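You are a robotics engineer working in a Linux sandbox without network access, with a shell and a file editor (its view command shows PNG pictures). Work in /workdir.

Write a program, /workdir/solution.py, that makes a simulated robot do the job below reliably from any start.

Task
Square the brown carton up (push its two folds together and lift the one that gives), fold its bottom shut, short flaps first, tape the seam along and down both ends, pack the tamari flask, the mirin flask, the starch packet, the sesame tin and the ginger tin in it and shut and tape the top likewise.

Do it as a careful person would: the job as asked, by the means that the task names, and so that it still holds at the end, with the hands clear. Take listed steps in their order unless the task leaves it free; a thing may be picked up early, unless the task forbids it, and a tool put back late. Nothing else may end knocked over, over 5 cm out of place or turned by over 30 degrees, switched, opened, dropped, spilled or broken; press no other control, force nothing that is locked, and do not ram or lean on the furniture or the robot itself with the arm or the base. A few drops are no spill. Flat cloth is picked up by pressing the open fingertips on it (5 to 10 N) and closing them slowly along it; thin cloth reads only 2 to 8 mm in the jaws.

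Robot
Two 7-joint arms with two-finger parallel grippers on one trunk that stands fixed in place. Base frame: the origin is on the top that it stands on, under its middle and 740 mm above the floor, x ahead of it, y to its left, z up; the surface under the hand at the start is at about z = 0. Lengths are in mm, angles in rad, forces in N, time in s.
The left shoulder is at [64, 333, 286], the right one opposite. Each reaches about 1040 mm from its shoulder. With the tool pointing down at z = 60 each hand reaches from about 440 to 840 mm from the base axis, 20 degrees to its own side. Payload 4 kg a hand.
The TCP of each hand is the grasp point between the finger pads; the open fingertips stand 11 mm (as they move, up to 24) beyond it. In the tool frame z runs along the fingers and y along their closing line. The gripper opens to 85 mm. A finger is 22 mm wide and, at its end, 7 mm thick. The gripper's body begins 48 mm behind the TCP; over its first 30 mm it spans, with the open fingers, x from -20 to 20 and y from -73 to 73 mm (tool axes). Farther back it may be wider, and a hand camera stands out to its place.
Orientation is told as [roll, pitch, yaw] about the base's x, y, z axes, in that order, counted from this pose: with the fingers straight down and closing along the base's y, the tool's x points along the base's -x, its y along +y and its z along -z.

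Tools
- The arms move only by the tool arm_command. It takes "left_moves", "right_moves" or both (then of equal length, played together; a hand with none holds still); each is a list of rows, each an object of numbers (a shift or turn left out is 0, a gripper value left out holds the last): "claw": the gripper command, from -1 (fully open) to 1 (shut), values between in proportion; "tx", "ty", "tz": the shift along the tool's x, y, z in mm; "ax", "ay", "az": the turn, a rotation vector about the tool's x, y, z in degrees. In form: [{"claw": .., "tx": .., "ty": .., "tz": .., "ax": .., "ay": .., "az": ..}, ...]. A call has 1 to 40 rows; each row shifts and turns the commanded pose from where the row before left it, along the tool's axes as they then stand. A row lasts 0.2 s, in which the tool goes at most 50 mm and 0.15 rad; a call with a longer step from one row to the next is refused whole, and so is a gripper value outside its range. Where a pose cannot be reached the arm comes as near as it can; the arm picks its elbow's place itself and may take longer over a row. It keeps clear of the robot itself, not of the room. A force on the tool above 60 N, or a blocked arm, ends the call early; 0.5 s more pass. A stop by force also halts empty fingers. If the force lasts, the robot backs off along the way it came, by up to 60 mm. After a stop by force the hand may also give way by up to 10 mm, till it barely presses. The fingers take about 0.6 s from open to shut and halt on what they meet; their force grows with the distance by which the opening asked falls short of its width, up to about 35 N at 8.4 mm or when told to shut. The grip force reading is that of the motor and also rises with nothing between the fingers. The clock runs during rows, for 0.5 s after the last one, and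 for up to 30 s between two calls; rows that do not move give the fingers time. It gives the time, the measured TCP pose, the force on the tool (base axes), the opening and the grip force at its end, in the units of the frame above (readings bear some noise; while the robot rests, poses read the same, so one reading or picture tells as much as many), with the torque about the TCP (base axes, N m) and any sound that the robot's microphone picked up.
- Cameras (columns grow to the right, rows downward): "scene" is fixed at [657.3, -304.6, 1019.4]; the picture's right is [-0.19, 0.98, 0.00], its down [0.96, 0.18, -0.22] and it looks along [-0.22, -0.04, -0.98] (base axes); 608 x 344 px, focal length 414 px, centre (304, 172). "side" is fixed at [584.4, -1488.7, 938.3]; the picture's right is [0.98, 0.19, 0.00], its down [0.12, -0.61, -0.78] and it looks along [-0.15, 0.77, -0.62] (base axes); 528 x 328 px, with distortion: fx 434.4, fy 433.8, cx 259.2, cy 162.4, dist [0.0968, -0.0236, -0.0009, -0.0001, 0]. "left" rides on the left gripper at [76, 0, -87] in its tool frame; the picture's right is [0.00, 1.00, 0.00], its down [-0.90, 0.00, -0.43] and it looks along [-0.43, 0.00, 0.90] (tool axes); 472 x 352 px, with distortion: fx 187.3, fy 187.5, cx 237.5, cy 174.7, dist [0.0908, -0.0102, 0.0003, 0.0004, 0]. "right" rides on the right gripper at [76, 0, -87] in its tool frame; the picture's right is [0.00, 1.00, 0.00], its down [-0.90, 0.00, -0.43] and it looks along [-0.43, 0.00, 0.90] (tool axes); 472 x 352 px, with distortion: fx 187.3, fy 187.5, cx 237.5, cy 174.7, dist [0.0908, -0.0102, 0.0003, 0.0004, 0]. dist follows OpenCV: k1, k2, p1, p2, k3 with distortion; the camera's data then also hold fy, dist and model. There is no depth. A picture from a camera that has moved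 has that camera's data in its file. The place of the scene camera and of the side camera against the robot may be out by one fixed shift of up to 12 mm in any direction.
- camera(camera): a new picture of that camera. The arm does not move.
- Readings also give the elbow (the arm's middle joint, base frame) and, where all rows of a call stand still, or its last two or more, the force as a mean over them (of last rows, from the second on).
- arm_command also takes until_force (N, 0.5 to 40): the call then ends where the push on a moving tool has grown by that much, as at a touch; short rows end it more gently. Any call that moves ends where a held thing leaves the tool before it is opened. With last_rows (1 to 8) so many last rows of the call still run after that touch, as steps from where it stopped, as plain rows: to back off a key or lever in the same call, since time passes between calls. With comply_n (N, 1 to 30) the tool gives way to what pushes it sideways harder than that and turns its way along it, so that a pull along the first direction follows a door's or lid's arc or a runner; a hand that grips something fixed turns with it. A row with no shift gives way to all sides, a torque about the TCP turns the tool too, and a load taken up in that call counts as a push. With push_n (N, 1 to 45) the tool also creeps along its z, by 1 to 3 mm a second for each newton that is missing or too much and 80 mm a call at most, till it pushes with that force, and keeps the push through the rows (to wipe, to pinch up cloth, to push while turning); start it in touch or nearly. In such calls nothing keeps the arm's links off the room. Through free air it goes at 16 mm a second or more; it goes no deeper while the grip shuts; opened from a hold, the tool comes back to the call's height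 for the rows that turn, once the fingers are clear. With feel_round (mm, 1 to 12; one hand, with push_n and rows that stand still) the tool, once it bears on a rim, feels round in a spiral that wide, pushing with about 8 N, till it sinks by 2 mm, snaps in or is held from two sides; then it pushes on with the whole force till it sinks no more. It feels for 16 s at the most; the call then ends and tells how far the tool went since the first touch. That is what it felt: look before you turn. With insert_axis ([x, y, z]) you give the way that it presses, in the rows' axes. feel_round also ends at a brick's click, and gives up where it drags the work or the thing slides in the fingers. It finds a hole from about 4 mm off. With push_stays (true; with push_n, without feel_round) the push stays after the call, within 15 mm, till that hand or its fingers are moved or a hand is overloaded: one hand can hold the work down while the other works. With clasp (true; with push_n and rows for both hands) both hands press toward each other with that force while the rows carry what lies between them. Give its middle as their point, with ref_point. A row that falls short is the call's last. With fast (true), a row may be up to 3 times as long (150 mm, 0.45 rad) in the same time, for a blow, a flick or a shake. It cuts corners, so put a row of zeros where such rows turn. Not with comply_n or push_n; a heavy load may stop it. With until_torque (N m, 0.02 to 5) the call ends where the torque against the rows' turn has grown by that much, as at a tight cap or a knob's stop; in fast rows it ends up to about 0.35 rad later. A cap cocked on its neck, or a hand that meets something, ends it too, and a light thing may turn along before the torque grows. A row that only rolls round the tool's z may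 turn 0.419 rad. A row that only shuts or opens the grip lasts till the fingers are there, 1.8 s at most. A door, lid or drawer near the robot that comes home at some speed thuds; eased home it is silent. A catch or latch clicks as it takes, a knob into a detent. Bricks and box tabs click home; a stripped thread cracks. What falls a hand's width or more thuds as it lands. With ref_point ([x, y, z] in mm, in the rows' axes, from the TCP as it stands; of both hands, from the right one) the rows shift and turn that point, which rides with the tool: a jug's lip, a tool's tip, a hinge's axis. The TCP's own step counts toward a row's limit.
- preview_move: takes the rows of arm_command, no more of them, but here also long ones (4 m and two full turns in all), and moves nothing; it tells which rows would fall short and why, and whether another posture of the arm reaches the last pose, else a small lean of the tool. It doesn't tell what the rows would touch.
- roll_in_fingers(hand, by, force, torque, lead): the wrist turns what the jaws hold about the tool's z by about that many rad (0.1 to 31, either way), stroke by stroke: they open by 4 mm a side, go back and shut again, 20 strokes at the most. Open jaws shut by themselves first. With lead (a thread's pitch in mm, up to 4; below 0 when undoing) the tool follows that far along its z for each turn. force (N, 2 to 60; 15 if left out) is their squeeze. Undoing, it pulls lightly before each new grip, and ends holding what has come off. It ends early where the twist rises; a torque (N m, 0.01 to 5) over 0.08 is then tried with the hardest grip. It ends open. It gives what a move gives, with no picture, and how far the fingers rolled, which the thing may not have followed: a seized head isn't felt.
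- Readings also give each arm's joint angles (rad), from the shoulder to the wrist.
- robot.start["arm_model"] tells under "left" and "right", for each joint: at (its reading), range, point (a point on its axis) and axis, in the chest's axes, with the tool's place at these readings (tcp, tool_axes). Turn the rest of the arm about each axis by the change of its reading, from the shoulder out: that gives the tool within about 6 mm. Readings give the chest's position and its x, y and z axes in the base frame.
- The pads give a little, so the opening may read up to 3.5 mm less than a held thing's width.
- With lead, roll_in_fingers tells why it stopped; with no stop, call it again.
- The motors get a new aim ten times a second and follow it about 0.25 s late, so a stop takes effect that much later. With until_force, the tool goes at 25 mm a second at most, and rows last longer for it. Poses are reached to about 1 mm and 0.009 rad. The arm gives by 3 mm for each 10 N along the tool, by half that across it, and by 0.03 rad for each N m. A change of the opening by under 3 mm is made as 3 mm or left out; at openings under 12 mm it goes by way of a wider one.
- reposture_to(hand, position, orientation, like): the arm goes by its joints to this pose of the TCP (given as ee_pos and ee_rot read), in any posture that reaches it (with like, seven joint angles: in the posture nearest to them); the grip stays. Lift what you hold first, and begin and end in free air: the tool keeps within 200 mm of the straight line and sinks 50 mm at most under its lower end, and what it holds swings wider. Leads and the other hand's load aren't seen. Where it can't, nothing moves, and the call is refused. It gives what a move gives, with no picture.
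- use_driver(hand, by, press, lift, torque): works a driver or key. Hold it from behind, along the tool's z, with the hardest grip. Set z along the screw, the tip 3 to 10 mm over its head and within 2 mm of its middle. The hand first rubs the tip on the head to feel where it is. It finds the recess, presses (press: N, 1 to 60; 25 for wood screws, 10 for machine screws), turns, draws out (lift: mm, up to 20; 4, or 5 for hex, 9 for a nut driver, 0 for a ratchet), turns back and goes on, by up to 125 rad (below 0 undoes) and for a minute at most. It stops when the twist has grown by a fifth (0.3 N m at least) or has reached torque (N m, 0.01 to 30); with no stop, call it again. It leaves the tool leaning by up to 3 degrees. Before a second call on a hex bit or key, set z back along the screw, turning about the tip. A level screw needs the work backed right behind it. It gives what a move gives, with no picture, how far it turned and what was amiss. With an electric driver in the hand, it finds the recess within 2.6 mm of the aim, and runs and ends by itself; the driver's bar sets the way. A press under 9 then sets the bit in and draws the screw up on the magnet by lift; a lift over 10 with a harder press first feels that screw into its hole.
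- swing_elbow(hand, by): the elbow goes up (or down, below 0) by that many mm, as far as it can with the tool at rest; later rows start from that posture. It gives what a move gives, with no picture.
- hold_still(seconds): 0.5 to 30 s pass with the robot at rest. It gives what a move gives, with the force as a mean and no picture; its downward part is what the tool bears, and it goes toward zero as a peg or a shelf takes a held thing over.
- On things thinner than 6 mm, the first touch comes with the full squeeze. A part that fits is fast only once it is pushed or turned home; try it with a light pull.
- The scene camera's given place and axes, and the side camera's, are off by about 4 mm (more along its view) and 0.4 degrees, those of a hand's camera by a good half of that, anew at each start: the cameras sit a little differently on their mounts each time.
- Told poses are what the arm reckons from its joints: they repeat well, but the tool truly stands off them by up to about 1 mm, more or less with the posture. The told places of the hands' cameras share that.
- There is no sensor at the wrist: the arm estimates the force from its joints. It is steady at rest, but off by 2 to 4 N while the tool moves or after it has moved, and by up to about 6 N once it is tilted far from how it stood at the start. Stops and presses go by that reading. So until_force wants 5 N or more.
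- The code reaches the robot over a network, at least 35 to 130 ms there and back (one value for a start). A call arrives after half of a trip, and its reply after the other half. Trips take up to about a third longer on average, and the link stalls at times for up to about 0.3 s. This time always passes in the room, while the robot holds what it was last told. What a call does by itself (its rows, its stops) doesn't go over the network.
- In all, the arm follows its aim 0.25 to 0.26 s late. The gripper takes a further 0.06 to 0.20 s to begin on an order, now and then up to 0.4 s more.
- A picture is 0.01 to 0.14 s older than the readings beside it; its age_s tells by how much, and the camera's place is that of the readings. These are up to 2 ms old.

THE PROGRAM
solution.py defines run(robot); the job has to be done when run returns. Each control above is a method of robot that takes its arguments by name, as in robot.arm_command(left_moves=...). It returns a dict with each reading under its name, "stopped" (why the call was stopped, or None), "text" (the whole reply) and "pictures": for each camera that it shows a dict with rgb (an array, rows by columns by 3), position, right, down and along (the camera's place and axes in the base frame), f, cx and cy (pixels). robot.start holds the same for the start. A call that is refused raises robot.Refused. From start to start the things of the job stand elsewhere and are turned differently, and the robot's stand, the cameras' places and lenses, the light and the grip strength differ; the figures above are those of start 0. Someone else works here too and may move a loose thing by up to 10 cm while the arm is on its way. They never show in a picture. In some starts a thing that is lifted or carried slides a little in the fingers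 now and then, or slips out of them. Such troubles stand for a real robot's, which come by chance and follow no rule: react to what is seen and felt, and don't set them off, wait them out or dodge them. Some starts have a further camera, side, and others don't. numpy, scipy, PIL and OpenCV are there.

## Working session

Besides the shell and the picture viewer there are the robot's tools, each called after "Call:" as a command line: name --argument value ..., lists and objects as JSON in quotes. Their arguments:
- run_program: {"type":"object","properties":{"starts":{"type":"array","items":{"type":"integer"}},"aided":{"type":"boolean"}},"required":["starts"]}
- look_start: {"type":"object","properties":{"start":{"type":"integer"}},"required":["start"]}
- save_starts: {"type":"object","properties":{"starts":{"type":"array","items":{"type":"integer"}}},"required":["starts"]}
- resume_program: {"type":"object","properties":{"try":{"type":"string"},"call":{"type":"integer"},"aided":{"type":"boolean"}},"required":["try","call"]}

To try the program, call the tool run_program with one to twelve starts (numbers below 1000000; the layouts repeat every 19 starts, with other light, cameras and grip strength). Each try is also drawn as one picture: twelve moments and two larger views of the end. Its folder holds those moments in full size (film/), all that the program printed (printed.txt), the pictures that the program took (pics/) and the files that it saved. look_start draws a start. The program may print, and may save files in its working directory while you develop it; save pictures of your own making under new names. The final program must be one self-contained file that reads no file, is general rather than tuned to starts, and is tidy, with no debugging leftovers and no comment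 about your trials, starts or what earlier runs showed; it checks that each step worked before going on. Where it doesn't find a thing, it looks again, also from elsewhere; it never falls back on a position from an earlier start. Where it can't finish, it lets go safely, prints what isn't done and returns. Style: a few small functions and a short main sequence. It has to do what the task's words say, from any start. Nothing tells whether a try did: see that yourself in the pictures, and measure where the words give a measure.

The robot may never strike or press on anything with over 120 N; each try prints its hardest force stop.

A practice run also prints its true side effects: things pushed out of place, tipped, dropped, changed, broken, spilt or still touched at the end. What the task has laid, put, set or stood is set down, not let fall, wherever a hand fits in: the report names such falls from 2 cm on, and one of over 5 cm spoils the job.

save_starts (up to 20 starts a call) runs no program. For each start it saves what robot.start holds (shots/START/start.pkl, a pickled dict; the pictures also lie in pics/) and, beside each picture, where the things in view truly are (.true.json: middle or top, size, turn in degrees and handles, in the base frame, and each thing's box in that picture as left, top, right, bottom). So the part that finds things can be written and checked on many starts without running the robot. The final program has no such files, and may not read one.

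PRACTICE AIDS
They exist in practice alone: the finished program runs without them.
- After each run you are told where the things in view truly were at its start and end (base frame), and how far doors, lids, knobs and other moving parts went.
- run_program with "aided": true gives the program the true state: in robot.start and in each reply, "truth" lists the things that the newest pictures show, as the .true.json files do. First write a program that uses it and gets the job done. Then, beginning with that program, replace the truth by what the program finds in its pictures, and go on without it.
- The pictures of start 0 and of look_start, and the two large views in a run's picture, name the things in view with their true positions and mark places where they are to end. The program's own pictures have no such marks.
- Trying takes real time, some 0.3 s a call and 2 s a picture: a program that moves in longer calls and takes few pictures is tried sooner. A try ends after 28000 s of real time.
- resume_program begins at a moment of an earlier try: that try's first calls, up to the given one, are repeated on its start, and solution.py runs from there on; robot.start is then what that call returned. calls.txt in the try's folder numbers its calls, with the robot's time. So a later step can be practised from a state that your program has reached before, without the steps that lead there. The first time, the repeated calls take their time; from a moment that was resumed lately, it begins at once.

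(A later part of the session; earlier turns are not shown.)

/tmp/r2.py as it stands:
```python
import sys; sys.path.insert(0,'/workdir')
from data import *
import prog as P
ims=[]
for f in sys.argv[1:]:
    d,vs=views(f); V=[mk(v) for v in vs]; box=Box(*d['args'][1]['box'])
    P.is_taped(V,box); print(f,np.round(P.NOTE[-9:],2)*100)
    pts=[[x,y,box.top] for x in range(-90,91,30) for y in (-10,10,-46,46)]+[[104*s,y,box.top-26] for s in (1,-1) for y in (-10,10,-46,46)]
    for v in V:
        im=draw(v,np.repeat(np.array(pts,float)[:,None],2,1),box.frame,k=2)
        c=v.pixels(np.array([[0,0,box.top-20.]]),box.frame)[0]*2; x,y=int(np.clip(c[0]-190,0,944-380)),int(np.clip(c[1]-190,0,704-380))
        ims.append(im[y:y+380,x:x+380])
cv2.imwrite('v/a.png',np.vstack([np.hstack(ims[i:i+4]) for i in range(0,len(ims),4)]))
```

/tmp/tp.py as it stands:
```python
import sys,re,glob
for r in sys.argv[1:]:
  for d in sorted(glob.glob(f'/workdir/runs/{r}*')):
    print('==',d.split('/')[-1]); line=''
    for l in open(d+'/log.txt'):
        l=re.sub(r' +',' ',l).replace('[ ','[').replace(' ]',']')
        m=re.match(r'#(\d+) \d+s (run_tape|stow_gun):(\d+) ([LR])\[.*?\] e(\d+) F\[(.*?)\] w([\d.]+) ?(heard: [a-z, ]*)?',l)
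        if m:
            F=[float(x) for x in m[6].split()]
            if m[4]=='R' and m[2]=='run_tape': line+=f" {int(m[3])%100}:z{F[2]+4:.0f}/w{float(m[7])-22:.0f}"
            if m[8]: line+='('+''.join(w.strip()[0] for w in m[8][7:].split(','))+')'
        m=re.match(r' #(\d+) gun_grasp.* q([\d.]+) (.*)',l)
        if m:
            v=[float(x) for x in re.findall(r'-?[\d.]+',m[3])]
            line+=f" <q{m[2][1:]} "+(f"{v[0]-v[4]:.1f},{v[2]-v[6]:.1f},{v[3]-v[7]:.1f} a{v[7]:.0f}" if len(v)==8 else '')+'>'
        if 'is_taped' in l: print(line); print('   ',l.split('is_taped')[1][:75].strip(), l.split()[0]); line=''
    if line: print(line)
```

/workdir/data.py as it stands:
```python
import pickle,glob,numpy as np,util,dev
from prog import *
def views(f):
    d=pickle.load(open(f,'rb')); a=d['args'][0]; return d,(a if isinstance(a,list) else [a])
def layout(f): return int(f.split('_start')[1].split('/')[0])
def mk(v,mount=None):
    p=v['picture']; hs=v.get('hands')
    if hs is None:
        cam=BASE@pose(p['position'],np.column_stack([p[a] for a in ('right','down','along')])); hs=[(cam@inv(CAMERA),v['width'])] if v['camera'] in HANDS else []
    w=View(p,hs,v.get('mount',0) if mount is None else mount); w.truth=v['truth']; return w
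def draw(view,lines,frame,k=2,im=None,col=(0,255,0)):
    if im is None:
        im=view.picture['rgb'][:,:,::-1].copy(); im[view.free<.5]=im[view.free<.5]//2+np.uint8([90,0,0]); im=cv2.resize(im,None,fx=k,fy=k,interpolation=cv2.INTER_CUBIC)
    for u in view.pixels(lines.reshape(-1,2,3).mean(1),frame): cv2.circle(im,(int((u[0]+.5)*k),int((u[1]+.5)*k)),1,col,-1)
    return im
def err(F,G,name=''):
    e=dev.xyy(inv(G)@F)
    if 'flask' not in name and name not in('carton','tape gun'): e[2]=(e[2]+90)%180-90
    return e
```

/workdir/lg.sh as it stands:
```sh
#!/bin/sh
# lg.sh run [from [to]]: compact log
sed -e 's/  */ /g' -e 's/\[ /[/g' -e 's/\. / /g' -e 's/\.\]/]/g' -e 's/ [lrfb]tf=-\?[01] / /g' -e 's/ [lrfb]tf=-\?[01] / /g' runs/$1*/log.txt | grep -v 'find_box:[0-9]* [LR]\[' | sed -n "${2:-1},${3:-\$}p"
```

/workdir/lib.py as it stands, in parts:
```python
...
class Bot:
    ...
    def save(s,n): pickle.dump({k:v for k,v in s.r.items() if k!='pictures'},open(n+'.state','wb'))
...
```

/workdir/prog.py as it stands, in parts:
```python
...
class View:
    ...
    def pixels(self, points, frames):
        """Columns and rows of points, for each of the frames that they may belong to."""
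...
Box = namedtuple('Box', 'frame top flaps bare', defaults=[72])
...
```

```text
truly, at the start (base frame, mm): brown carton middle [439.0, -558.0, 2.0], turned -45.0 degrees; tamari flask middle [235.0, -528.0, 17.0], turned -21.0 degrees; brown carton inside top [409.0, -588.0, 74.0], turned -45.0 degrees; mirin flask middle [280.0, -434.0, 17.0], turned -49.0 degrees; starch packet middle [335.0, -376.0, 18.0], turned -40.0 degrees; sesame tin middle [494.0, -271.0, 19.0], turned 35.0 degrees; ginger tin middle [422.0, -245.0, 20.0], turned 58.0 degrees; brown carton left bottom flap middle [361.0, -593.0, 8.0], turned to 0.0 degrees (shut 90.0, open 0.0); brown carton front bottom flap middle [380.0, -617.0, 2.0], turned to 0.0 degrees (shut 90.0, open 0.0); brown carton left wall middle [418.0, -537.0, 8.0], turned to 2.0 degrees (shut 90.0, open 0.0); brown carton back bottom flap middle [479.0, -716.0, 11.0], turned to 0.0 degrees (shut 90.0, open 0.0); brown carton back wall middle [538.0, -657.0, 11.0], turned to 178.0 degrees (shut 90.0, open 0.0); brown carton left top flap middle [474.0, -480.0, 8.0], turned to 0.0 degrees (shut 90.0, open 0.0); brown carton front top flap middle [498.0, -499.0, 2.0], turned to 0.0 degrees (shut 90.0, open 0.0); brown carton back top flap middle [597.0, -598.0, 11.0], turned to 0.0 degrees (shut 90.0, open 0.0); red tape gun middle [710.0, -774.0, 29.0], turned 45.0 degrees
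truly, at the end (base frame, mm): brown carton middle [211.0, -55.0, 50.0], turned 74.0 degrees; tamari flask middle [310.0, 5.0, 24.0], turned 166.0 degrees; brown carton inside top [280.0, -75.0, 8.0], turned 74.0 degrees; mirin flask middle [296.0, -43.0, 24.0], turned 164.0 degrees; starch packet middle [270.0, -139.0, 25.0], turned 164.0 degrees; sesame tin middle [244.0, -73.0, 23.0], turned 103.0 degrees; ginger tin middle [311.0, -91.0, 24.0], turned 140.0 degrees; red tape gun middle [712.0, -773.0, 29.0], turned 45.0 degrees; chicken chunk middle [891.0, -870.0, 20.0], turned -163.0 degrees; chicken chunk middle [840.0, -921.0, 20.0], turned 135.0 degrees; brown carton right top flap middle [299.0, -10.0, 94.0], turned to 90.0 degrees (shut 90.0, open 0.0); skewer brace middle [963.0, -802.0, 7.0], turned 15.0 degrees; brown carton front top flap middle [245.0, -65.0, 98.0], turned to 90.3 degrees (shut 90.0, open 0.0); brown carton back top flap middle [315.0, -81.0, 98.0], turned to 90.3 degrees (shut 90.0, open 0.0); chicken chunk middle [942.0, -921.0, 20.0], turned -116.0 degrees; brown carton right wall middle [308.0, 25.0, 50.0], turned to 88.6 degrees (shut 90.0, open 0.0)
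truly, parts that move: brown carton left bottom flap turns from 90 (shut) to 0 (open) degrees: 0 at the start, 0 to 131.9 on the way, 89.7 at the end; brown carton front bottom flap turns from 90 (shut) to 0 (open) degrees: 0 at the start, -6.2 to 90.4 on the way, 90 at the end; brown carton left wall turns from 90 (shut) to 0 (open) degrees: 2 at the start, 2 to 133.7 on the way, 88.6 at the end; brown carton back bottom flap turns from 90 (shut) to 0 (open) degrees: 0 at the start, -61 to 90.3 on the way, 90 at the end; brown carton back wall turns from 90 (shut) to 0 (open) degrees: 178 at the start, 46.3 to 178 on the way, 91.4 at the end; brown carton left top flap turns from 90 (shut) to 0 (open) degrees: 0 at the start, -0.2 to 129.4 on the way, 90 at the end; brown carton front top flap turns from 90 (shut) to 0 (open) degrees: 0 at the start, -54.9 to 91.2 on the way, 90.3 at the end; brown carton back top flap turns from 90 (shut) to 0 (open) degrees: 0 at the start, -52.1 to 90.3 on the way, 90.3 at the end
Trying again: the tape does not hold the seam.
#408 slide_gun:929 stopped in row 18 (right hand): the held thing left the tool; the commanded pose is now the measured one
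The carton is packed and taped shut.
done

start 224: the program ran to its end; ended at 928 s after 369 calls; force stops 0; side effects: none; picture: runs/078_start224/film.png
truly, at the start (base frame, mm): brown carton middle [533.0, -620.0, 2.0], turned -34.0 degrees; tamari flask middle [233.0, -543.0, 17.0], turned -46.0 degrees; brown carton inside top [510.0, -655.0, 74.0], turned -34.0 degrees; mirin flask middle [592.0, -432.0, 17.0], turned -61.0 degrees; starch packet middle [397.0, -515.0, 18.0], turned -125.0 degrees; sesame tin middle [483.0, -446.0, 19.0], turned 142.0 degrees; ginger tin middle [311.0, -495.0, 20.0], turned 104.0 degrees; brown carton left wall middle [509.0, -603.0, 8.0], turned to 2.0 degrees (shut 90.0, open 0.0); brown carton left top flap middle [554.0, -537.0, 8.0], turned to 0.0 degrees (shut 90.0, open 0.0); brown carton front top flap middle [581.0, -551.0, 2.0], turned to 0.0 degrees (shut 90.0, open 0.0); brown carton left bottom flap middle [464.0, -669.0, 8.0], turned to 0.0 degrees (shut 90.0, open 0.0); brown carton front bottom flap middle [486.0, -689.0, 2.0], turned to 0.0 degrees (shut 90.0, open 0.0); brown carton back wall middle [649.0, -699.0, 11.0], turned to 178.0 degrees (shut 90.0, open 0.0); brown carton back top flap middle [696.0, -630.0, 11.0], turned to 0.0 degrees (shut 90.0, open 0.0); brown carton back bottom flap middle [602.0, -768.0, 11.0], turned to 0.0 degrees (shut 90.0, open 0.0); carton leaflet middle [755.0, -363.0, 133.0], turned -44.0 degrees
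truly, at the end (base frame, mm): brown carton middle [210.0, -57.0, 50.0], turned 74.0 degrees; tamari flask middle [310.0, 3.0, 24.0], turned 165.0 degrees; brown carton inside top [280.0, -77.0, 8.0], turned 74.0 degrees; mirin flask middle [297.0, -45.0, 24.0], turned 165.0 degrees; starch packet middle [273.0, -139.0, 25.0], turned -15.0 degrees; sesame tin middle [240.0, -74.0, 24.0], turned -138.0 degrees; ginger tin middle [306.0, -91.0, 24.0], turned -131.0 degrees; red tape gun middle [803.0, -790.0, 29.0], turned 53.0 degrees; brown carton right top flap middle [299.0, -11.0, 94.0], turned to 90.0 degrees (shut 90.0, open 0.0); chicken chunk middle [962.0, -940.0, 20.0], turned -163.0 degrees; skewer brace middle [1033.0, -872.0, 7.0], turned 15.0 degrees; brown carton front top flap middle [245.0, -67.0, 98.0], turned to 90.3 degrees (shut 90.0, open 0.0); brown carton back top flap middle [316.0, -82.0, 98.0], turned to 90.3 degrees (shut 90.0, open 0.0); chicken chunk middle [911.0, -991.0, 20.0], turned 135.0 degrees; brown carton right wall middle [308.0, 23.0, 50.0], turned to 88.3 degrees (shut 90.0, open 0.0); brown carton left top flap middle [261.0, -138.0, 94.0], turned to 90.0 degrees (shut 90.0, open 0.0)
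truly, parts that move: brown carton left wall turns from 90 (shut) to 0 (open) degrees: 2 at the start, 2 to 134.2 on the way, 88.3 at the end; brown carton left top flap turns from 90 (shut) to 0 (open) degrees: 0 at the start, -0.3 to 130.7 on the way, 90 at the end; brown carton front top flap turns from 90 (shut) to 0 (open) degrees: 0 at the start, -51.7 to 91.1 on the way, 90.3 at the end; brown carton left bottom flap turns from 90 (shut) to 0 (open) degrees: 0 at the start, 0 to 131.5 on the way, 89.7 at the end; brown carton front bottom flap turns from 90 (shut) to 0 (open) degrees: 0 at the start, -3.1 to 90.7 on the way, 90 at the end; brown carton back wall turns from 90 (shut) to 0 (open) degrees: 178 at the start, 45.8 to 178 on the way, 91.7 at the end; brown carton back top flap turns from 90 (shut) to 0 (open) degrees: 0 at the start, -51.9 to 90.3 on the way, 90.3 at the end; brown carton back bottom flap turns from 90 (shut) to 0 (open) degrees: 0 at the start, -59.1 to 90.3 on the way, 90 at the end
#87 slide_gun:929 stopped in row 6 (right hand): the held thing left the tool; the commanded pose is now the measured one
The carton is packed and taped shut.
done

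start 226: the program ran to its end; ended at 877 s after 355 calls; force stops 0; side effects: none; picture: runs/078_start226/film.png
truly, at the start (base frame, mm): tamari flask middle [286.0, -540.0, 17.0], turned 83.0 degrees; brown carton inside top [448.0, -615.0, 74.0], turned -48.0 degrees; mirin flask middle [587.0, -422.0, 17.0], turned 13.0 degrees; starch packet middle [410.0, -423.0, 18.0], turned -167.0 degrees; sesame tin middle [374.0, -330.0, 19.0], turned 117.0 degrees; ginger tin middle [547.0, -342.0, 20.0], turned -149.0 degrees; brown carton left wall middle [460.0, -564.0, 8.0], turned to 2.0 degrees (shut 90.0, open 0.0); brown carton left top flap middle [519.0, -511.0, 8.0], turned to 0.0 degrees (shut 90.0, open 0.0); brown carton front top flap middle [542.0, -531.0, 2.0], turned to 0.0 degrees (shut 90.0, open 0.0); brown carton left bottom flap middle [400.0, -617.0, 8.0], turned to 0.0 degrees (shut 90.0, open 0.0); brown carton front bottom flap middle [417.0, -642.0, 2.0], turned to 0.0 degrees (shut 90.0, open 0.0); brown carton back wall middle [572.0, -691.0, 11.0], turned to 178.0 degrees (shut 90.0, open 0.0); brown carton back top flap middle [635.0, -636.0, 11.0], turned to 0.0 degrees (shut 90.0, open 0.0); brown carton back bottom flap middle [510.0, -747.0, 11.0], turned to 0.0 degrees (shut 90.0, open 0.0); brown carton right wall middle [593.0, -714.0, 4.0], turned to 2.0 degrees (shut 90.0, open 0.0); brown carton right top flap middle [652.0, -661.0, 4.0], turned to -0.0 degrees (shut 90.0, open 0.0)
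truly, at the end (base frame, mm): brown carton middle [207.0, -55.0, 50.0], turned 74.0 degrees; tamari flask middle [307.0, 5.0, 24.0], turned -14.0 degrees; mirin flask middle [294.0, -43.0, 24.0], turned 164.0 degrees; starch packet middle [267.0, -144.0, 25.0], turned -15.0 degrees; sesame tin middle [239.0, -74.0, 24.0], turned -167.0 degrees; ginger tin middle [310.0, -92.0, 25.0], turned -74.0 degrees; red tape gun middle [755.0, -775.0, 29.0], turned 52.0 degrees; chicken chunk middle [926.0, -905.0, 20.0], turned -163.0 degrees; brown carton right top flap middle [295.0, -10.0, 94.0], turned to 90.0 degrees (shut 90.0, open 0.0); chicken chunk middle [875.0, -956.0, 20.0], turned 135.0 degrees; skewer brace middle [998.0, -837.0, 7.0], turned 15.0 degrees; brown carton front top flap middle [241.0, -65.0, 98.0], turned to 90.3 degrees (shut 90.0, open 0.0); brown carton back top flap middle [311.0, -82.0, 98.0], turned to 90.3 degrees (shut 90.0, open 0.0); brown carton right wall middle [304.0, 25.0, 50.0], turned to 88.4 degrees (shut 90.0, open 0.0); brown carton left top flap middle [257.0, -137.0, 94.0], turned to 90.0 degrees (shut 90.0, open 0.0); chicken chunk middle [977.0, -956.0, 20.0], turned -116.0 degrees
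truly, parts that move: brown carton left wall turns from 90 (shut) to 0 (open) degrees: 2 at the start, 2 to 134.2 on the way, 88.4 at the end; brown carton left top flap turns from 90 (shut) to 0 (open) degrees: 0 at the start, -0.2 to 129.7 on the way, 90 at the end; brown carton front top flap turns from 90 (shut) to 0 (open) degrees: 0 at the start, -54.3 to 90.7 on the way, 90.3 at the end; brown carton left bottom flap turns from 90 (shut) to 0 (open) degrees: 0 at the start, 0 to 130.8 on the way, 89.7 at the end; brown carton front bottom flap turns from 90 (shut) to 0 (open) degrees: 0 at the start, -4.2 to 90.4 on the way, 90 at the end; brown carton back wall turns from 90 (shut) to 0 (open) degrees: 178 at the start, 45.8 to 178 on the way, 91.6 at the end; brown carton back top flap turns from 90 (shut) to 0 (open) degrees: 0 at the start, -52.3 to 90.3 on the way, 90.3 at the end; brown carton back bottom flap turns from 90 (shut) to 0 (open) degrees: 0 at the start, -59.5 to 90.3 on the way, 90 at the end
#14 raise_flap:732 stopped in row 1 (right hand): the held thing left the tool; the commanded pose is now the measured one
#336 stow_gun:975 stopped in row 10 (right hand): the force on the tool changed by as much as was asked; the commanded pose now lies on the row's line, as far along as the tool got
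The carton is packed and taped shut.
done

start 227: the program ran to its end; ended at 919 s after 369 calls; force stops 0; side effects: none; picture: runs/078_start227/film.png
truly, at the start (base frame, mm): brown carton middle [441.0, -607.0, 2.0], turned -52.0 degrees; tamari flask middle [237.0, -413.0, 17.0], turned 150.0 degrees; brown carton inside top [408.0, -634.0, 74.0], turned -52.0 degrees; mirin flask middle [381.0, -211.0, 17.0], turned 37.0 degrees; starch packet middle [357.0, -341.0, 18.0], turned 128.0 degrees; sesame tin middle [365.0, -467.0, 19.0], turned -164.0 degrees; ginger tin middle [445.0, -323.0, 20.0], turned 79.0 degrees; brown carton left top flap middle [485.0, -534.0, 8.0], turned to 0.0 degrees (shut 90.0, open 0.0); brown carton left wall middle [422.0, -584.0, 8.0], turned to 2.0 degrees (shut 90.0, open 0.0); brown carton front top flap middle [506.0, -555.0, 2.0], turned to 0.0 degrees (shut 90.0, open 0.0); carton leaflet middle [706.0, -290.0, 133.0], turned -53.0 degrees; brown carton left bottom flap middle [359.0, -634.0, 8.0], turned to 0.0 degrees (shut 90.0, open 0.0); brown carton front bottom flap middle [375.0, -660.0, 2.0], turned to 0.0 degrees (shut 90.0, open 0.0); brown carton back top flap middle [593.0, -665.0, 11.0], turned to 0.0 degrees (shut 90.0, open 0.0); brown carton back wall middle [528.0, -717.0, 11.0], turned to 178.0 degrees (shut 90.0, open 0.0)
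truly, at the end (base frame, mm): brown carton middle [210.0, -58.0, 50.0], turned 75.0 degrees; tamari flask middle [305.0, 3.0, 24.0], turned -14.0 degrees; brown carton inside top [279.0, -76.0, 8.0], turned 75.0 degrees; mirin flask middle [295.0, -45.0, 24.0], turned 165.0 degrees; starch packet middle [270.0, -141.0, 25.0], turned -14.0 degrees; sesame tin middle [241.0, -76.0, 24.0], turned -77.0 degrees; ginger tin middle [314.0, -92.0, 24.0], turned 169.0 degrees; red tape gun middle [758.0, -712.0, 29.0], turned 46.0 degrees; brown carton right top flap middle [296.0, -12.0, 94.0], turned to 90.0 degrees (shut 90.0, open 0.0); chicken chunk middle [891.0, -870.0, 20.0], turned -163.0 degrees; skewer brace middle [963.0, -802.0, 7.0], turned 15.0 degrees; brown carton front top flap middle [244.0, -67.0, 98.0], turned to 90.3 degrees (shut 90.0, open 0.0); brown carton back top flap middle [314.0, -85.0, 98.0], turned to 90.3 degrees (shut 90.0, open 0.0); chicken chunk middle [840.0, -921.0, 20.0], turned 135.0 degrees; brown carton right wall middle [306.0, 22.0, 50.0], turned to 89.6 degrees (shut 90.0, open 0.0); steel skewer middle [1021.0, -864.0, 90.0], turned -45.0 degrees
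truly, parts that move: brown carton left top flap turns from 90 (shut) to 0 (open) degrees: 0 at the start, -0.3 to 129.9 on the way, 90 at the end; brown carton left wall turns from 90 (shut) to 0 (open) degrees: 2 at the start, 2 to 134.1 on the way, 89.6 at the end; brown carton front top flap turns from 90 (shut) to 0 (open) degrees: 0 at the start, -51.8 to 90.9 on the way, 90.3 at the end; brown carton left bottom flap turns from 90 (shut) to 0 (open) degrees: 0 at the start, 0 to 131.4 on the way, 89.7 at the end; brown carton front bottom flap turns from 90 (shut) to 0 (open) degrees: 0 at the start, -3.4 to 90.4 on the way, 90 at the end; brown carton back top flap turns from 90 (shut) to 0 (open) degrees: 0 at the start, -51.4 to 90.3 on the way, 90.3 at the end; brown carton back wall turns from 90 (shut) to 0 (open) degrees: 178 at the start, 45.9 to 178 on the way, 90.4 at the end; brown carton back bottom flap turns from 90 (shut) to 0 (open) degrees: 0 at the start, -60.3 to 90.3 on the way, 90 at the end
#120 stow_gun:975 stopped in row 10 (right hand): the force on the tool changed by as much as was asked; the commanded pose now lies on the row's line, as far along as the tool got
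#191 put:1166 stopped in row 13 (right hand): the force on the tool changed by as much as was asked; the commanded pose now lies on the row's line, as far along as the tool got
The carton is packed and taped shut.
done
```

```bash
cd /workdir; python /tmp/tp.py 078_start219 078_start220 078_start223 | cut -c1-260;  ./lg.sh 078_start217 | sed -n '/^ #181 /,/^#215 /p' | cut -c1-170
```

```text
== 078_start219
 <q.70 2.6,-0.8,0.7 a39> 96:z-4/w-0 <q.76 1.1,0.5,0.6 a38> 98:z-1/w-0 99:z-1/w-0(r) 0:z18/w-0(rrr)(r) <q.68 1.2,-0.9,0.6 a39> 3:z13/w0(rr) <q.58 0.9,0.0,0.9 a38> 5:z9/w0(rrr) 7:z-0/w-0(r) 9:z1/w-0(r) 10:z-1/w-0(r) 12:z-3/w-0(s) 13:z-2/w-0 <q.67 2.4,-1.0,0.2 a3
    q0.19 [21. 20. 20. 20. 19. 18. 8. 13. 19.] True [[183.8 101.8 119.] yaw -6 #131
 <q.74 1.3,-0.6,0.6 a39> 96:z-3/w-0 <q.78 0.4,1.8,-0.4 a39> 98:z-1/w-0 99:z-1/w-0(r) 0:z17/w-0(rrr) <q.70 0.4,0.7,0.1 a39> 3:z15/w0(rr) <q.59 1.2,-2.8,1.9 a39> 5:z10/w0(rrr) 7:z-2/w-0(r) 9:z0/w-0(r) 10:z1/w-0 12:z-1/w-0(srs) 13:z-2/w-0 <q.69 -0.3,2.5,-1.3 a38>
    q0.00 [21. 20. 19. 19. 19. 18. 0. 10. 0.] False [[190.9 107.5 50.] yaw 119 #360
 <q.73 1.3,-0.2,0.5 a39> 96:z-1/w-0 <q.75 1.5,-1.5,0.8 a39> 98:z-2/w-0 99:z-1/w-0(r) 0:z19/w-0(rrr) <q.72 0.5,0.6,-0.1 a39> 3:z13/w0(rr) <q.61 0.2,1.1,0.2 a39> 5:z9/w0(rrr) 7:z-0/w-0(rr) 9:z0/w-0 10:z-1/w-0(r) 12:z0/w-0(s) 13:z-2/w-0 <q.68 0.3,2.0,-1.0 a38>
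    q0.20 [20. 20. 20. 19. 20. 19. 1. 12. 20.] True [[192.3 107.5 50.] yaw 118 #415
== 078_start220
 <q.74 1.6,-0.3,0.3 a40> 96:z-4/w0 <q.83 1.1,-1.2,0.9 a40> 98:z-3/w0 99:z-4/w0(r) 0:z14/w0(rrr) <q.72 1.1,-1.4,0.5 a41> 3:z8/w1(rr) <q.48 0.5,-2.1,2.3 a40> 5:z2/w2(rrr) 7:z-6/w0 9:z-2/w0 10:z-2/w0 12:z-3/w0(s) 13:z-5/w0 <q.73 0.8,0.4,-0.2 a40>
    q-0.01 [2. 18. 18. 18. 18. 17. 5. 10. -1.] False [[186.7 100.4 119.] yaw - #131
 <q.74 1.2,0.7,0.1 a39> 96:z-4/w0 <q.87 -1.0,2.0,-0.7 a42> 98:z-4/w0 99:z-4/w0(r) 0:z12/w0(rrr) <q.74 0.1,1.5,-0.2 a42> 3:z9/w1(rr) <q.57 1.1,-0.8,1.3 a42> 5:z2/w1(rrr) 7:z-4/w0(r) 9:z-5/w0(r) 10:z-2/w0(r) 12:z-5/w0(s) 13:z-6/w0 <q.76 0.4,2.3,-1.0 a42>
    q0.16 [17. 18. 18. 17. 18. 17. 6. 12. 16.] True [[188.1 99. 119.] yaw -61. #186
 <q.75 1.2,0.7,-0.3 a40> 96:z-4/w0 <q.81 -0.1,0.3,0.1 a40> 98:z-2/w0 99:z-3/w0(r) 0:z10/w0(rrr) <q.71 -0.4,1.4,0.0 a39> 3:z10/w1(rrr) <q.56 -0.3,1.7,0.0 a39> 5:z4/w1(rr) 7:z-6/w0(r) 9:z-3/w0(r) 10:z-3/w0(rrsr) 12:z-2/w1(s) 13:z-6/w0 <q.75 0.8,0.4,0.2 a39>
    q0.16 [18. 18. 18. 18. 18. 17. 4. 8. 16.] True [[188.1 108.9 50.] yaw 121. #437
== 078_start223
 <q.65 0.2,1.1,-0.2 a39> 96:z0/w0 <q.76 1.1,-1.1,0.8 a39> 98:z-0/w0 99:z-0/w0(r) 0:z19/w0(rrr) <q.68 1.0,-0.6,0.7 a39> 3:z14/w1(rr) <q.57 0.8,-0.6,0.9 a38> 5:z7/w1(rrr) 7:z-1/w0(r) 9:z-2/w0(r) 10:z2/w0(r) 12:z1/w0(s) 13:z-2/w0 <q.63 0.5,0.5,-1.0 a39>
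    q0.17 [20. 20. 20. 19. 18. 18. 10. 14. 17.] True [[181.7 102.5 119.] yaw - #131
 <q.67 0.8,-0.3,0.3 a39> 96:z-0/w0 <q.75 1.0,-1.2,0.6 a39> 98:z-0/w0 99:z-1/w0(r) 0:z20/w0(rrr) <q.70 0.1,0.3,0.4 a38> 3:z12/w1(rr) <q.61 1.1,-0.9,1.2 a38> 5:z7/w1(rrr) 7:z-1/w0(r) 9:z1/w0 10:z1/w0 12:z0/w0(s) 13:z-3/w0 <q.66 -0.4,2.4,-1.8 a39>
    q0.00 [20. 20. 20. 19. 19. 18. 3. 8. 0.] False [[188.1 110.3 50.] yaw 119. #347
 <q.66 1.0,-1.5,0.4 a39> 96:z-1/w0 <q.76 1.3,-1.6,0.9 a39> 98:z-2/w0 99:z-2/w0 0:z16/w0(rr) <q.69 -0.4,1.8,-0.9 a40> 3:z15/w0(rr) <q.63 0.9,-0.6,0.9 a38> 5:z7/w0(rrr) 7:z-1/w0(rr) 9:z-2/w0 10:z-0/w0(rsr) 12:z1/w0(s) 13:z-2/w0 <q.64 0.0,1.3,-1.2 a39>
    q0.19 [20. 20. 19. 20. 19. 17. 3. 8. 19.] True [[188.1 110.3 50.] yaw 119. #402
```

```bash
cd /workdir && ./lg.sh 078_start217 | sed -n '/^#18[2-9] /,$p' | head -44 | cut -c1-170; python /tmp/r2.py runs/078_start219/see/360_is_taped.pkl runs/078_start220/see/131_is_taped.pkl runs/078_start223/see/347_is_taped.pkl runs/078_start223/see/402_is_taped.pkl; python -c "
from PIL import Image; im=Image.open('v/a.png'); im.resize((im.width*2//3,im.height*2//3)).save('v/a.png')"
```

```text
#183 511s pick:1142 R[612 -212 87] e0 F[-3 -1.8 0.9] w53.3 
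#184 514s pick:1143 R[612 -212 38] e0 F[-1.3 -0.6 -0.1] w53.3 
#185 516s pick:1145 R[612 -212 38] e0 F[-1.3 -0.6 -0.1] w32.9 
#186 517s pick:1149 R[612 -212 195] e0 F[-2.5 0.7 1.4] w0.0 stopped in row 4 (right hand): the held thing left the tool; the commanded pose is now the measured one
TROUBLE pick:1149 stopped in row 4 (right hand): the held thing left the tool; the commanded pose is now the measured one
#187 518s back_off:666 R[612 -212 195] e0 F[-2.5 0.5 1.3] w12.0 
#188 520s back_off:670 R[565 -209 362] e0 F[-2.3 1.5 0 ] w12.0 
 #194 find_box:649 locate_box q0.59 [250.5 177.1 84.9] [0 0 -52 -48] err [1.9 -1.5 0.9] [0 0 1 2] [[178.2 182.4 50 ] yaw 84.0 tilt 90 btf=-50 bw=91 fbf=90 ftf=-53 lw=89 r
#195 533s pack_good:1177 L[-31 271 399] e211 F[-0.4 -1.8 -0.3] w85.2 
#196 534s pick:1139 R[341 101 368] e0 F[-1.6 1.1 1.4] w85.2 
#197 534s survey:609 R[341 101 368] e0 F[-1.6 1.1 1.4] w85.2 
#198 545s survey:614 R[463 -142 364] e272 F[-0.4 1.6 -0.5] w85.2 
#200 548s survey:614 R[605 -62 367] e163 F[-3.5 0.6 -0.7] w85.2 
 #201 survey:617 locate q0.37 tamari flask [631.1 -214.3 11.7] err [0.5 0.6 1.7] 
#202 554s close_in:632 R[631 -214 147] e268 F[-1.3 -0.4 1 ] w85.2 
 #203 close_in:633 locate q0.67 tamari flask [630.3 -214.9 9.9] err [-0.4 0.2 -0.1] 
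#204 555s pick:1142 R[630 -215 88] e0 F[-2.7 -0.8 0.7] w53.3 
#205 558s pick:1143 R[630 -215 38] e0 F[-2 1.3 0.3] w53.3 
#206 560s pick:1145 R[630 -215 38] e0 F[-2.1 1.3 0.2] w33.6 
#207 561s pick:1149 R[630 -215 248] e1 F[-2.1 0.5 1.5] w33.6 
#208 567s put:1160 R[256 149 244] e522 F[-2.7 1.4 -1.1] w33.6 
 #210 put:1161 locate_box q0.48 [250.6 178.2 85 ] [0 -2 -54 -54] err [3 -1.4 1 ] [0 -2 -1 -4] [[178.2 182.4 50 ] yaw 84.0 tilt 90 bbf=90 btf=-50 bw=91 ftf=-53 lbf=90 lw=8
#211 569s put:1163 R[262 219 95] e1 F[-2.3 1.1 4.8] w33.1 
#212 573s put:1166 R[264 240 50] e1 F[-3.9 -0.9 0.3] w33.1 
#213 574s put:1169 R[265 240 50] e1 F[-3.5 -0.9 3.2] w40.8 
#214 575s put:1170 R[263 227 77] e0 F[-2 0.1 0 ] w40.3 
#215 577s put:1171 R[257 156 232] e1 F[-3.2 1.3 0 ] w40.3 
 #216 put:1172 locate q-0.12 tamari flask None False 
 [('tam', [65.0, 49.0, 24.0], 0)]
TROUBLE put:1172 the tamari flask is not in the carton
#217 578s back_off:666 R[256 156 231] e1 F[-3 1.5 0 ] w52.3 
#218 580s back_off:670 R[258 97 394] e1 F[-2.2 0.8 2.3] w52.3 
 #224 find_box:649 locate_box q0.55 [226.8 181.2 94 ] [0 0 -52 -48] err [1.6 -0.6 1 ] [0 0 1 2] [[154.9 174.7 50 ] yaw 93.0 tilt 90 btf=-50 bw=91 fbf=90 ftf=-53 lw=89 rbf
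#225 595s pack_good:1177 L[-30 270 400] e211 F[0.3 0.7 -0.5] w85.2 
#226 596s pick:1139 R[341 100 368] e1 F[-3.1 2 0.9] w85.2 
#227 597s survey:609 R[341 100 368] e1 F[-3 1.9 0.7] w85.2 
#228 608s survey:614 R[462 -142 363] e272 F[-2.8 1.8 0.8] w85.2 
#230 610s survey:614 R[604 -62 367] e163 F[-1.8 1.7 1.5] w85.2 
 #231 survey:617 locate q-0.28 tamari flask None False 
#232 615s survey:614 R[452 -18 370] e159 F[-2.1 1.5 1 ] w85.2 
#234 619s survey:614 R[577 -187 360] e211 F[-2.5 0.4 1.3] w85.2 
 #235 survey:617 locate q-0.33 tamari flask None False 
#236 624s survey:614 R[703 -173 363] e126 F[-4.2 0.9 0.6] w85.2 
#238 628s survey:614 R[844 -92 367] e163 F[-3 0.8 -0.4] w85.2 
runs/078_start219/see/360_is_taped.pkl [21. 20. 19. 19. 19. 18.  0. 10.  0.]
runs/078_start220/see/131_is_taped.pkl [ 2. 18. 18. 18. 18. 17.  5. 10. -1.]
runs/078_start223/see/347_is_taped.pkl [20. 20. 20. 19. 19. 18.  3.  8.  0.]
runs/078_start223/see/402_is_taped.pkl [20. 20. 19. 20. 19. 17.  3.  8. 19.]
```

View /workdir/v/a.png

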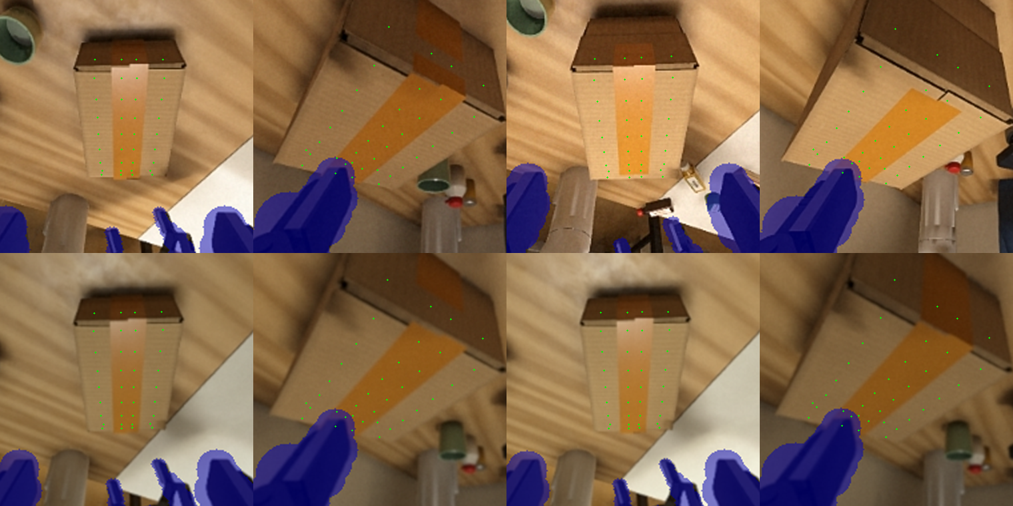

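```bash
cd /workdir && cat > /tmp/tq.py <<'E'
import sys,re,glob,numpy as np
# near-end details: hand x along the seam (from the box's middle), force along the seam and up
for r in sys.argv[1:]:
  for d in sorted(glob.glob(f'/workdir/runs/{r}*')):
    line=''; B=None; k=0
    for l in open(d+'/log.txt'):
        l=re.sub(r' +',' ',l).replace('[ ','[').replace(' ]',']')
        m=re.match(r' #\d+ \S+ locate_box q\S+ \[(.*?)\].*? err \[(.*?)\]',l)
        if m:
            B1=[float(x) for x in m[1].split()]; E1=[float(x) for x in m[2].split()]
            if line and 'moved' not in line:
                a=np.radians(B[2]); dv=np.subtract(B1[:2],B[:2]); line+=f' moved {dv@[np.cos(a),np.sin(a)]-E1[0]:.0f},{dv@[-np.sin(a),np.cos(a)]-E1[1]:.0f}'
            B=B1; E=E1
        m=re.match(r'#(\d+) \d+s run_tape:(\d+) R\[(.*?)\] e(\d+) F\[(.*?)\] w([\d.]+) ?(heard: [a-z, ]*)?',l)
        if m:
            k+=1; a=np.radians(B[2]); ex=np.array([np.cos(a),np.sin(a),0]); F=np.array([float(x) for x in m[5].split()]); p=np.array([float(x) for x in m[3].split()])-[B[0],B[1],0]
            if k==1: F0=F; line=f'{d[-3:]} e{E[0]:.0f},{E[1]:.0f} '
            if k>=6 and k<11: line+=f" |{p@ex:.0f} f{F@ex:.0f},{F[2]:.0f}"+('('+''.join(w.strip()[0] for w in m[7][7:].split(','))+')' if m[7] else '')
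            if k==11: line+=f' free{F@ex:.0f},{F[2]:.0f}'
        if 'is_taped' in l: print(line,' '.join(l.split('is_taped')[1].split(']')[0].split()[-1:]),l.split(']')[1].split()[0]); line=''; k=0
E
python /tmp/tq.py 078
```

```text
209 e0,3  |-238 f1,3(rrr) |-273 f-3,-7(r) |-271 f-6,-7 |-270 f-9,-5(rr) |-207 f-9,-5(s) free-2,-8 moved -2,-2 19. True
209 e1,-6  |-239 f1,4(rrr) |-273 f-4,-6(r) |-269 f-6,-6 |-268 f-6,-5(r) |-206 f-7,-6(s) free-1,-8 moved -3,5 18. True
210 e-4,2  |-243 f0,8(rr) |-277 f-1,-3(r) |-270 f-5,-1(r) |-270 f-8,0(r) |-207 f-8,-1(s) free1,-2 moved 0,0 18. True
210 e0,-1  |-240 f2,6(rrr) |-274 f1,-3(r) |-267 f-4,-2(r) |-267 f-7,-3(r) |-205 f-8,-2(s) free-0,-4 16. True
212 e-1,5  |-243 f4,8(rrr) |-276 f2,-3(r) |-270 f-6,-1(r) |-268 f-8,0(r) |-208 f-7,-1(s) free1,-3 moved -1,-3 19. True
212 e0,-0  |-242 f4,7(rrr) |-277 f1,-3(r) |-269 f-6,-2(r) |-268 f-5,2(rsr) |-205 f-5,-2(s) free3,-2 19. True
213 e-3,-2  |-242 f3,4(rrr) |-276 f-0,-4(r) |-268 f-6,-3(r) |-267 f-5,-1(r) |-204 f-5,-6(s) free3,-5 moved -0,2 16. True
213 e0,-5  |-241 f4,5(rrr) |-275 f1,-5(r) |-267 f-6,-3(r) |-265 f-7,0(rsr) |-204 f-6,-6(s) free1,-6 moved -1,4 18. True
217 e-2,3  |-242 f3,6(rr) |-276 f1,-3(r) |-271 f-6,-2(r) |-270 f-8,-0(r) |-208 f-8,-1(s) free1,-4 moved -1,-2 17. True
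219 e-1,4  |-243 f1,5(rrr) |-276 f-1,-4(r) |-274 f-6,-3(r) |-274 f-6,-5(r) |-211 f-5,-7(s) free-3,-6 moved -1,-2 19. True
219 e2,-3  |-240 f-0,6(rrr) |-275 f1,-6(r) |-271 f-7,-4(r) |-271 f-8,-3 |-208 f-9,-5(srs) free-1,-6 moved -4,2 0. False
219 e7,2  |-243 f-1,5(rrr) |-278 f-6,-4(rr) |-278 f-7,-4 |-278 f-7,-5(r) |-214 f-7,-4(s) free-0,-6 moved -8,-3 20. True
220 e-1,-1  |-243 f2,-2(rrr) |-277 f0,-10 |-269 f-5,-6 |-269 f-7,-6 |-205 f-5,-7(s) free1,-9 moved -1,1 -1. False
220 e-0,3  |-243 f1,-2(rrr) |-277 f-0,-8(r) |-270 f-5,-9(r) |-269 f-6,-6(r) |-208 f-7,-9(s) free2,-10 moved -2,-2 16. True
220 e-2,-2  |-243 f2,-0(rr) |-277 f1,-10(r) |-267 f-6,-7(r) |-266 f-6,-7(rrsr) |-204 f-6,-6(s) free0,-10 moved 0,2 16. True
221 e-1,-3  |-243 f4,8(rr) |-278 f1,-3(r) |-274 f-7,2(r) |-271 f-5,-1(r) |-208 f-5,-2(s) free1,-5 moved -2,3 17. True
221 e3,-5  |-243 f4,8(rrr) |-277 f1,-5(r) |-271 f-5,-3(r) |-271 f-8,-1(r) |-209 f-6,-2(s) free2,-5 moved -4,5 17. True
223 e2,1  |-242 f1,3(rrr) |-276 f-1,-5(r) |-273 f-5,-6(r) |-271 f-6,-2(r) |-210 f-6,-3(s) free0,-6 moved -4,-0 17. True
223 e6,-7  |-241 f2,3(rrr) |-274 f1,-5(r) |-270 f-6,-3 |-269 f-7,-3 |-209 f-6,-4(s) free2,-7 moved -6,6 0. False
223 e10,-0  |-241 f2,3(rrr) |-277 f-5,-5(rr) |-276 f-5,-6 |-275 f-6,-4(rsr) |-214 f-6,-3(s) free3,-6 moved -11,0 19. True
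224 e-1,1  |-239 f-0,5(rrr) |-273 f0,-3(r) |-269 f-5,-1(r) |-267 f-7,-0(r) |-206 f-6,-2(s) free0,-4 moved -2,-0 19. True
224 e6,-5  |-241 f1,5(rrr) |-274 f-0,-3(r) |-270 f-5,-2(r) |-268 f-7,-2(rsr) |-206 f-6,-2(srs) free-1,-2 moved -6,4 19. True
226 e1,-0  |-242 f2,5(rr) |-277 f1,-6(r) |-270 f-7,-3(r) |-269 f-8,-3(r) |-208 f-6,-4(s) free1,-6 moved -2,2 20. True
226 e4,-5  |-243 f2,4(rrr) |-277 f-0,-6(r) |-272 f-6,-4(r) |-271 f-6,-6(r) |-209 f-6,-6(s) free0,-7 moved -5,5 22. True
227 e-0,-0  |-242 f0,7(rrr) |-276 f-1,-1(r) |-270 f-5,0(r) |-269 f-6,-0(r) |-207 f-7,0(s) free-1,-1 moved -2,-0 17. True
227 e-1,-4  |-241 f-1,9(rrr) |-276 f-2,-2(r) |-270 f-4,-1 |-268 f-6,1(r) |-205 f-7,0(s) free-1,-2 moved -1,3 18. True
```

```bash
cd /workdir && cat > /tmp/r3.py <<'E'
import sys; sys.path.insert(0,'/workdir')
from data import *
import prog as P
ims=[]
for f in sys.argv[1:]:
    d,vs=views(f); V=[mk(v) for v in vs]; box=Box(*d['args'][1]['box'])
    row=[]
    for v,s in zip(V,(1,-1)):
        ys,zs=np.meshgrid(np.arange(-50,50,1.),np.arange(0,-100,-1.))
        pts=np.dstack([np.full_like(ys,104*s),ys,box.top+zs]); px=v.pixels(pts,box.frame)
        im=cv2.remap(np.ascontiguousarray(v.picture['rgb'][:,:,::-1]),px,None,cv2.INTER_LINEAR).astype(float); im=np.clip(im*150/np.median(im[10:60,:,2]),0,255).astype(np.uint8); row.append(im)
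    im=np.vstack(row); cv2.putText(im,f.split('/')[1][-3:],(2,195),0,.5,(255,255,255)); ims.append(im)
n=12; ims+=[0*ims[0]]*(-len(ims)%n)
cv2.imwrite('v/a.png',np.vstack([np.hstack(ims[i:i+n]) for i in range(0,len(ims),n)]))
E
python /tmp/r3.py $(ls runs/078*/see/*is_taped.pkl | awk -F/ '$4+0>300') $(ls runs/078*/see/*is_taped.pkl | awk -F/ '$4+0<300' | head -11)
```

```text
(no output)
```

View /workdir/v/a.png

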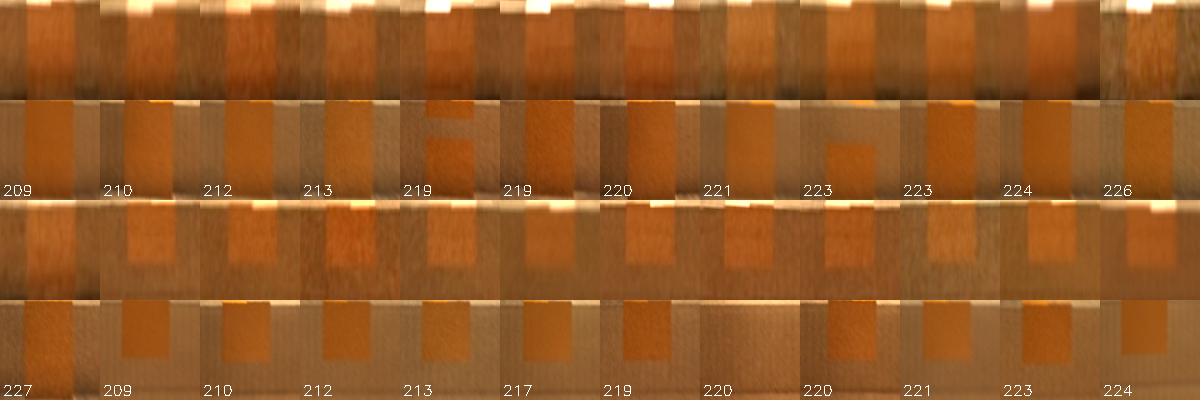

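```bash
cd /workdir && ls runs/078_start223/see | tr '\n' ' ' | cut -c1-1500; echo; python /tmp/t6.py runs/078_start223/see/31[0-9]_locate_held_gun.pkl runs/078_start223/see/32[0-9]_locate_held_gun.pkl runs/078_start223/see/30[0-9]_locate_box.pkl; cat /tmp/t6.py
```

```text
008_locate.pkl 010_locate.pkl 020_locate.pkl 049_locate_box.pkl 061_locate_box.pkl 076_locate_box.pkl 081_locate.pkl 084_locate.pkl 089_locate.pkl 092_locate.pkl 098_locate_held_gun.pkl 100_locate_held_gun.pkl 105_locate_held_gun.pkl 107_locate_held_gun.pkl 118_locate_held_gun.pkl 128_locate_box.pkl 131_is_taped.pkl 148_locate_box.pkl 153_locate.pkl 164_locate_box.pkl 168_locate.pkl 175_locate_box.pkl 181_locate.pkl 184_locate.pkl 191_locate_box.pkl 198_locate.pkl 201_locate.pkl 208_locate_box.pkl 214_locate.pkl 217_locate.pkl 224_locate_box.pkl 230_locate.pkl 233_locate.pkl 241_locate_box.pkl 247_locate.pkl 253_locate_box.pkl 264_locate_box.pkl 278_locate_box.pkl 290_locate_box.pkl 305_locate_box.pkl 308_locate.pkl 314_locate_held_gun.pkl 316_locate_held_gun.pkl 321_locate_held_gun.pkl 323_locate_held_gun.pkl 334_locate_held_gun.pkl 344_locate_box.pkl 347_is_taped.pkl 355_locate_box.pkl 360_locate_box.pkl 363_locate.pkl 369_locate_held_gun.pkl 371_locate_held_gun.pkl 376_locate_held_gun.pkl 378_locate_held_gun.pkl 389_locate_held_gun.pkl 399_locate_box.pkl 402_is_taped.pkl 405_locate.pkl 411_locate.pkl 

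import sys; sys.path.insert(0,'/workdir')
from data import *
rows_=[]
for f in sys.argv[1:]:
    d,vs=views(f); rows_+= [v['picture']['rgb'][:,:,::-1][0:260,60:412] for v in vs]
rows_=[cv2.resize(r,None,fx=1.4,fy=1.4,interpolation=cv2.INTER_CUBIC) for r in rows_]
n=3
while len(rows_)%n: rows_.append(rows_[0]*0)
cv2.imwrite('v/a.png',np.vstack([np.hstack(rows_[i:i+n]) for i in range(0,len(rows_),n)]))
```

```bash
cd /workdir && cat > /tmp/t7.py <<'E'
import sys; sys.path.insert(0,'/workdir')
from data import *
rows_=[]
for f in sys.argv[1:]:
    d,vs=views(f); rows_+= [v['picture']['rgb'][:,:,::-1] for v in vs]
n=3
while len(rows_)%n: rows_.append(rows_[0]*0)
cv2.imwrite('v/a.png',np.vstack([np.hstack(rows_[i:i+n]) for i in range(0,len(rows_),n)]))
E
S=runs/078_start223/see; python /tmp/t7.py $S/305_* $S/316_* $S/321_* $S/323_* $S/360_*  $S/076_*; cat data.py
```

```text
import pickle,glob,numpy as np,util,dev
from prog import *
def views(f):
    d=pickle.load(open(f,'rb')); a=d['args'][0]; return d,(a if isinstance(a,list) else [a])
def layout(f): return int(f.split('_start')[1].split('/')[0])
def mk(v,mount=None):
    p=v['picture']; hs=v.get('hands')
    if hs is None:
        cam=BASE@pose(p['position'],np.column_stack([p[a] for a in ('right','down','along')])); hs=[(cam@inv(CAMERA),v['width'])] if v['camera'] in HANDS else []
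    w=View(p,hs,v.get('mount',0) if mount is None else mount); w.truth=v['truth']; return w
def draw(view,lines,frame,k=2,im=None,col=(0,255,0)):
    if im is None:
        im=view.picture['rgb'][:,:,::-1].copy(); im[view.free<.5]=im[view.free<.5]//2+np.uint8([90,0,0]); im=cv2.resize(im,None,fx=k,fy=k,interpolation=cv2.INTER_CUBIC)
    for u in view.pixels(lines.reshape(-1,2,3).mean(1),frame): cv2.circle(im,(int((u[0]+.5)*k),int((u[1]+.5)*k)),1,col,-1)
    return im
def err(F,G,name=''):
    e=dev.xyy(inv(G)@F)
    if 'flask' not in name and name not in('carton','tape gun'): e[2]=(e[2]+90)%180-90
    return e
```

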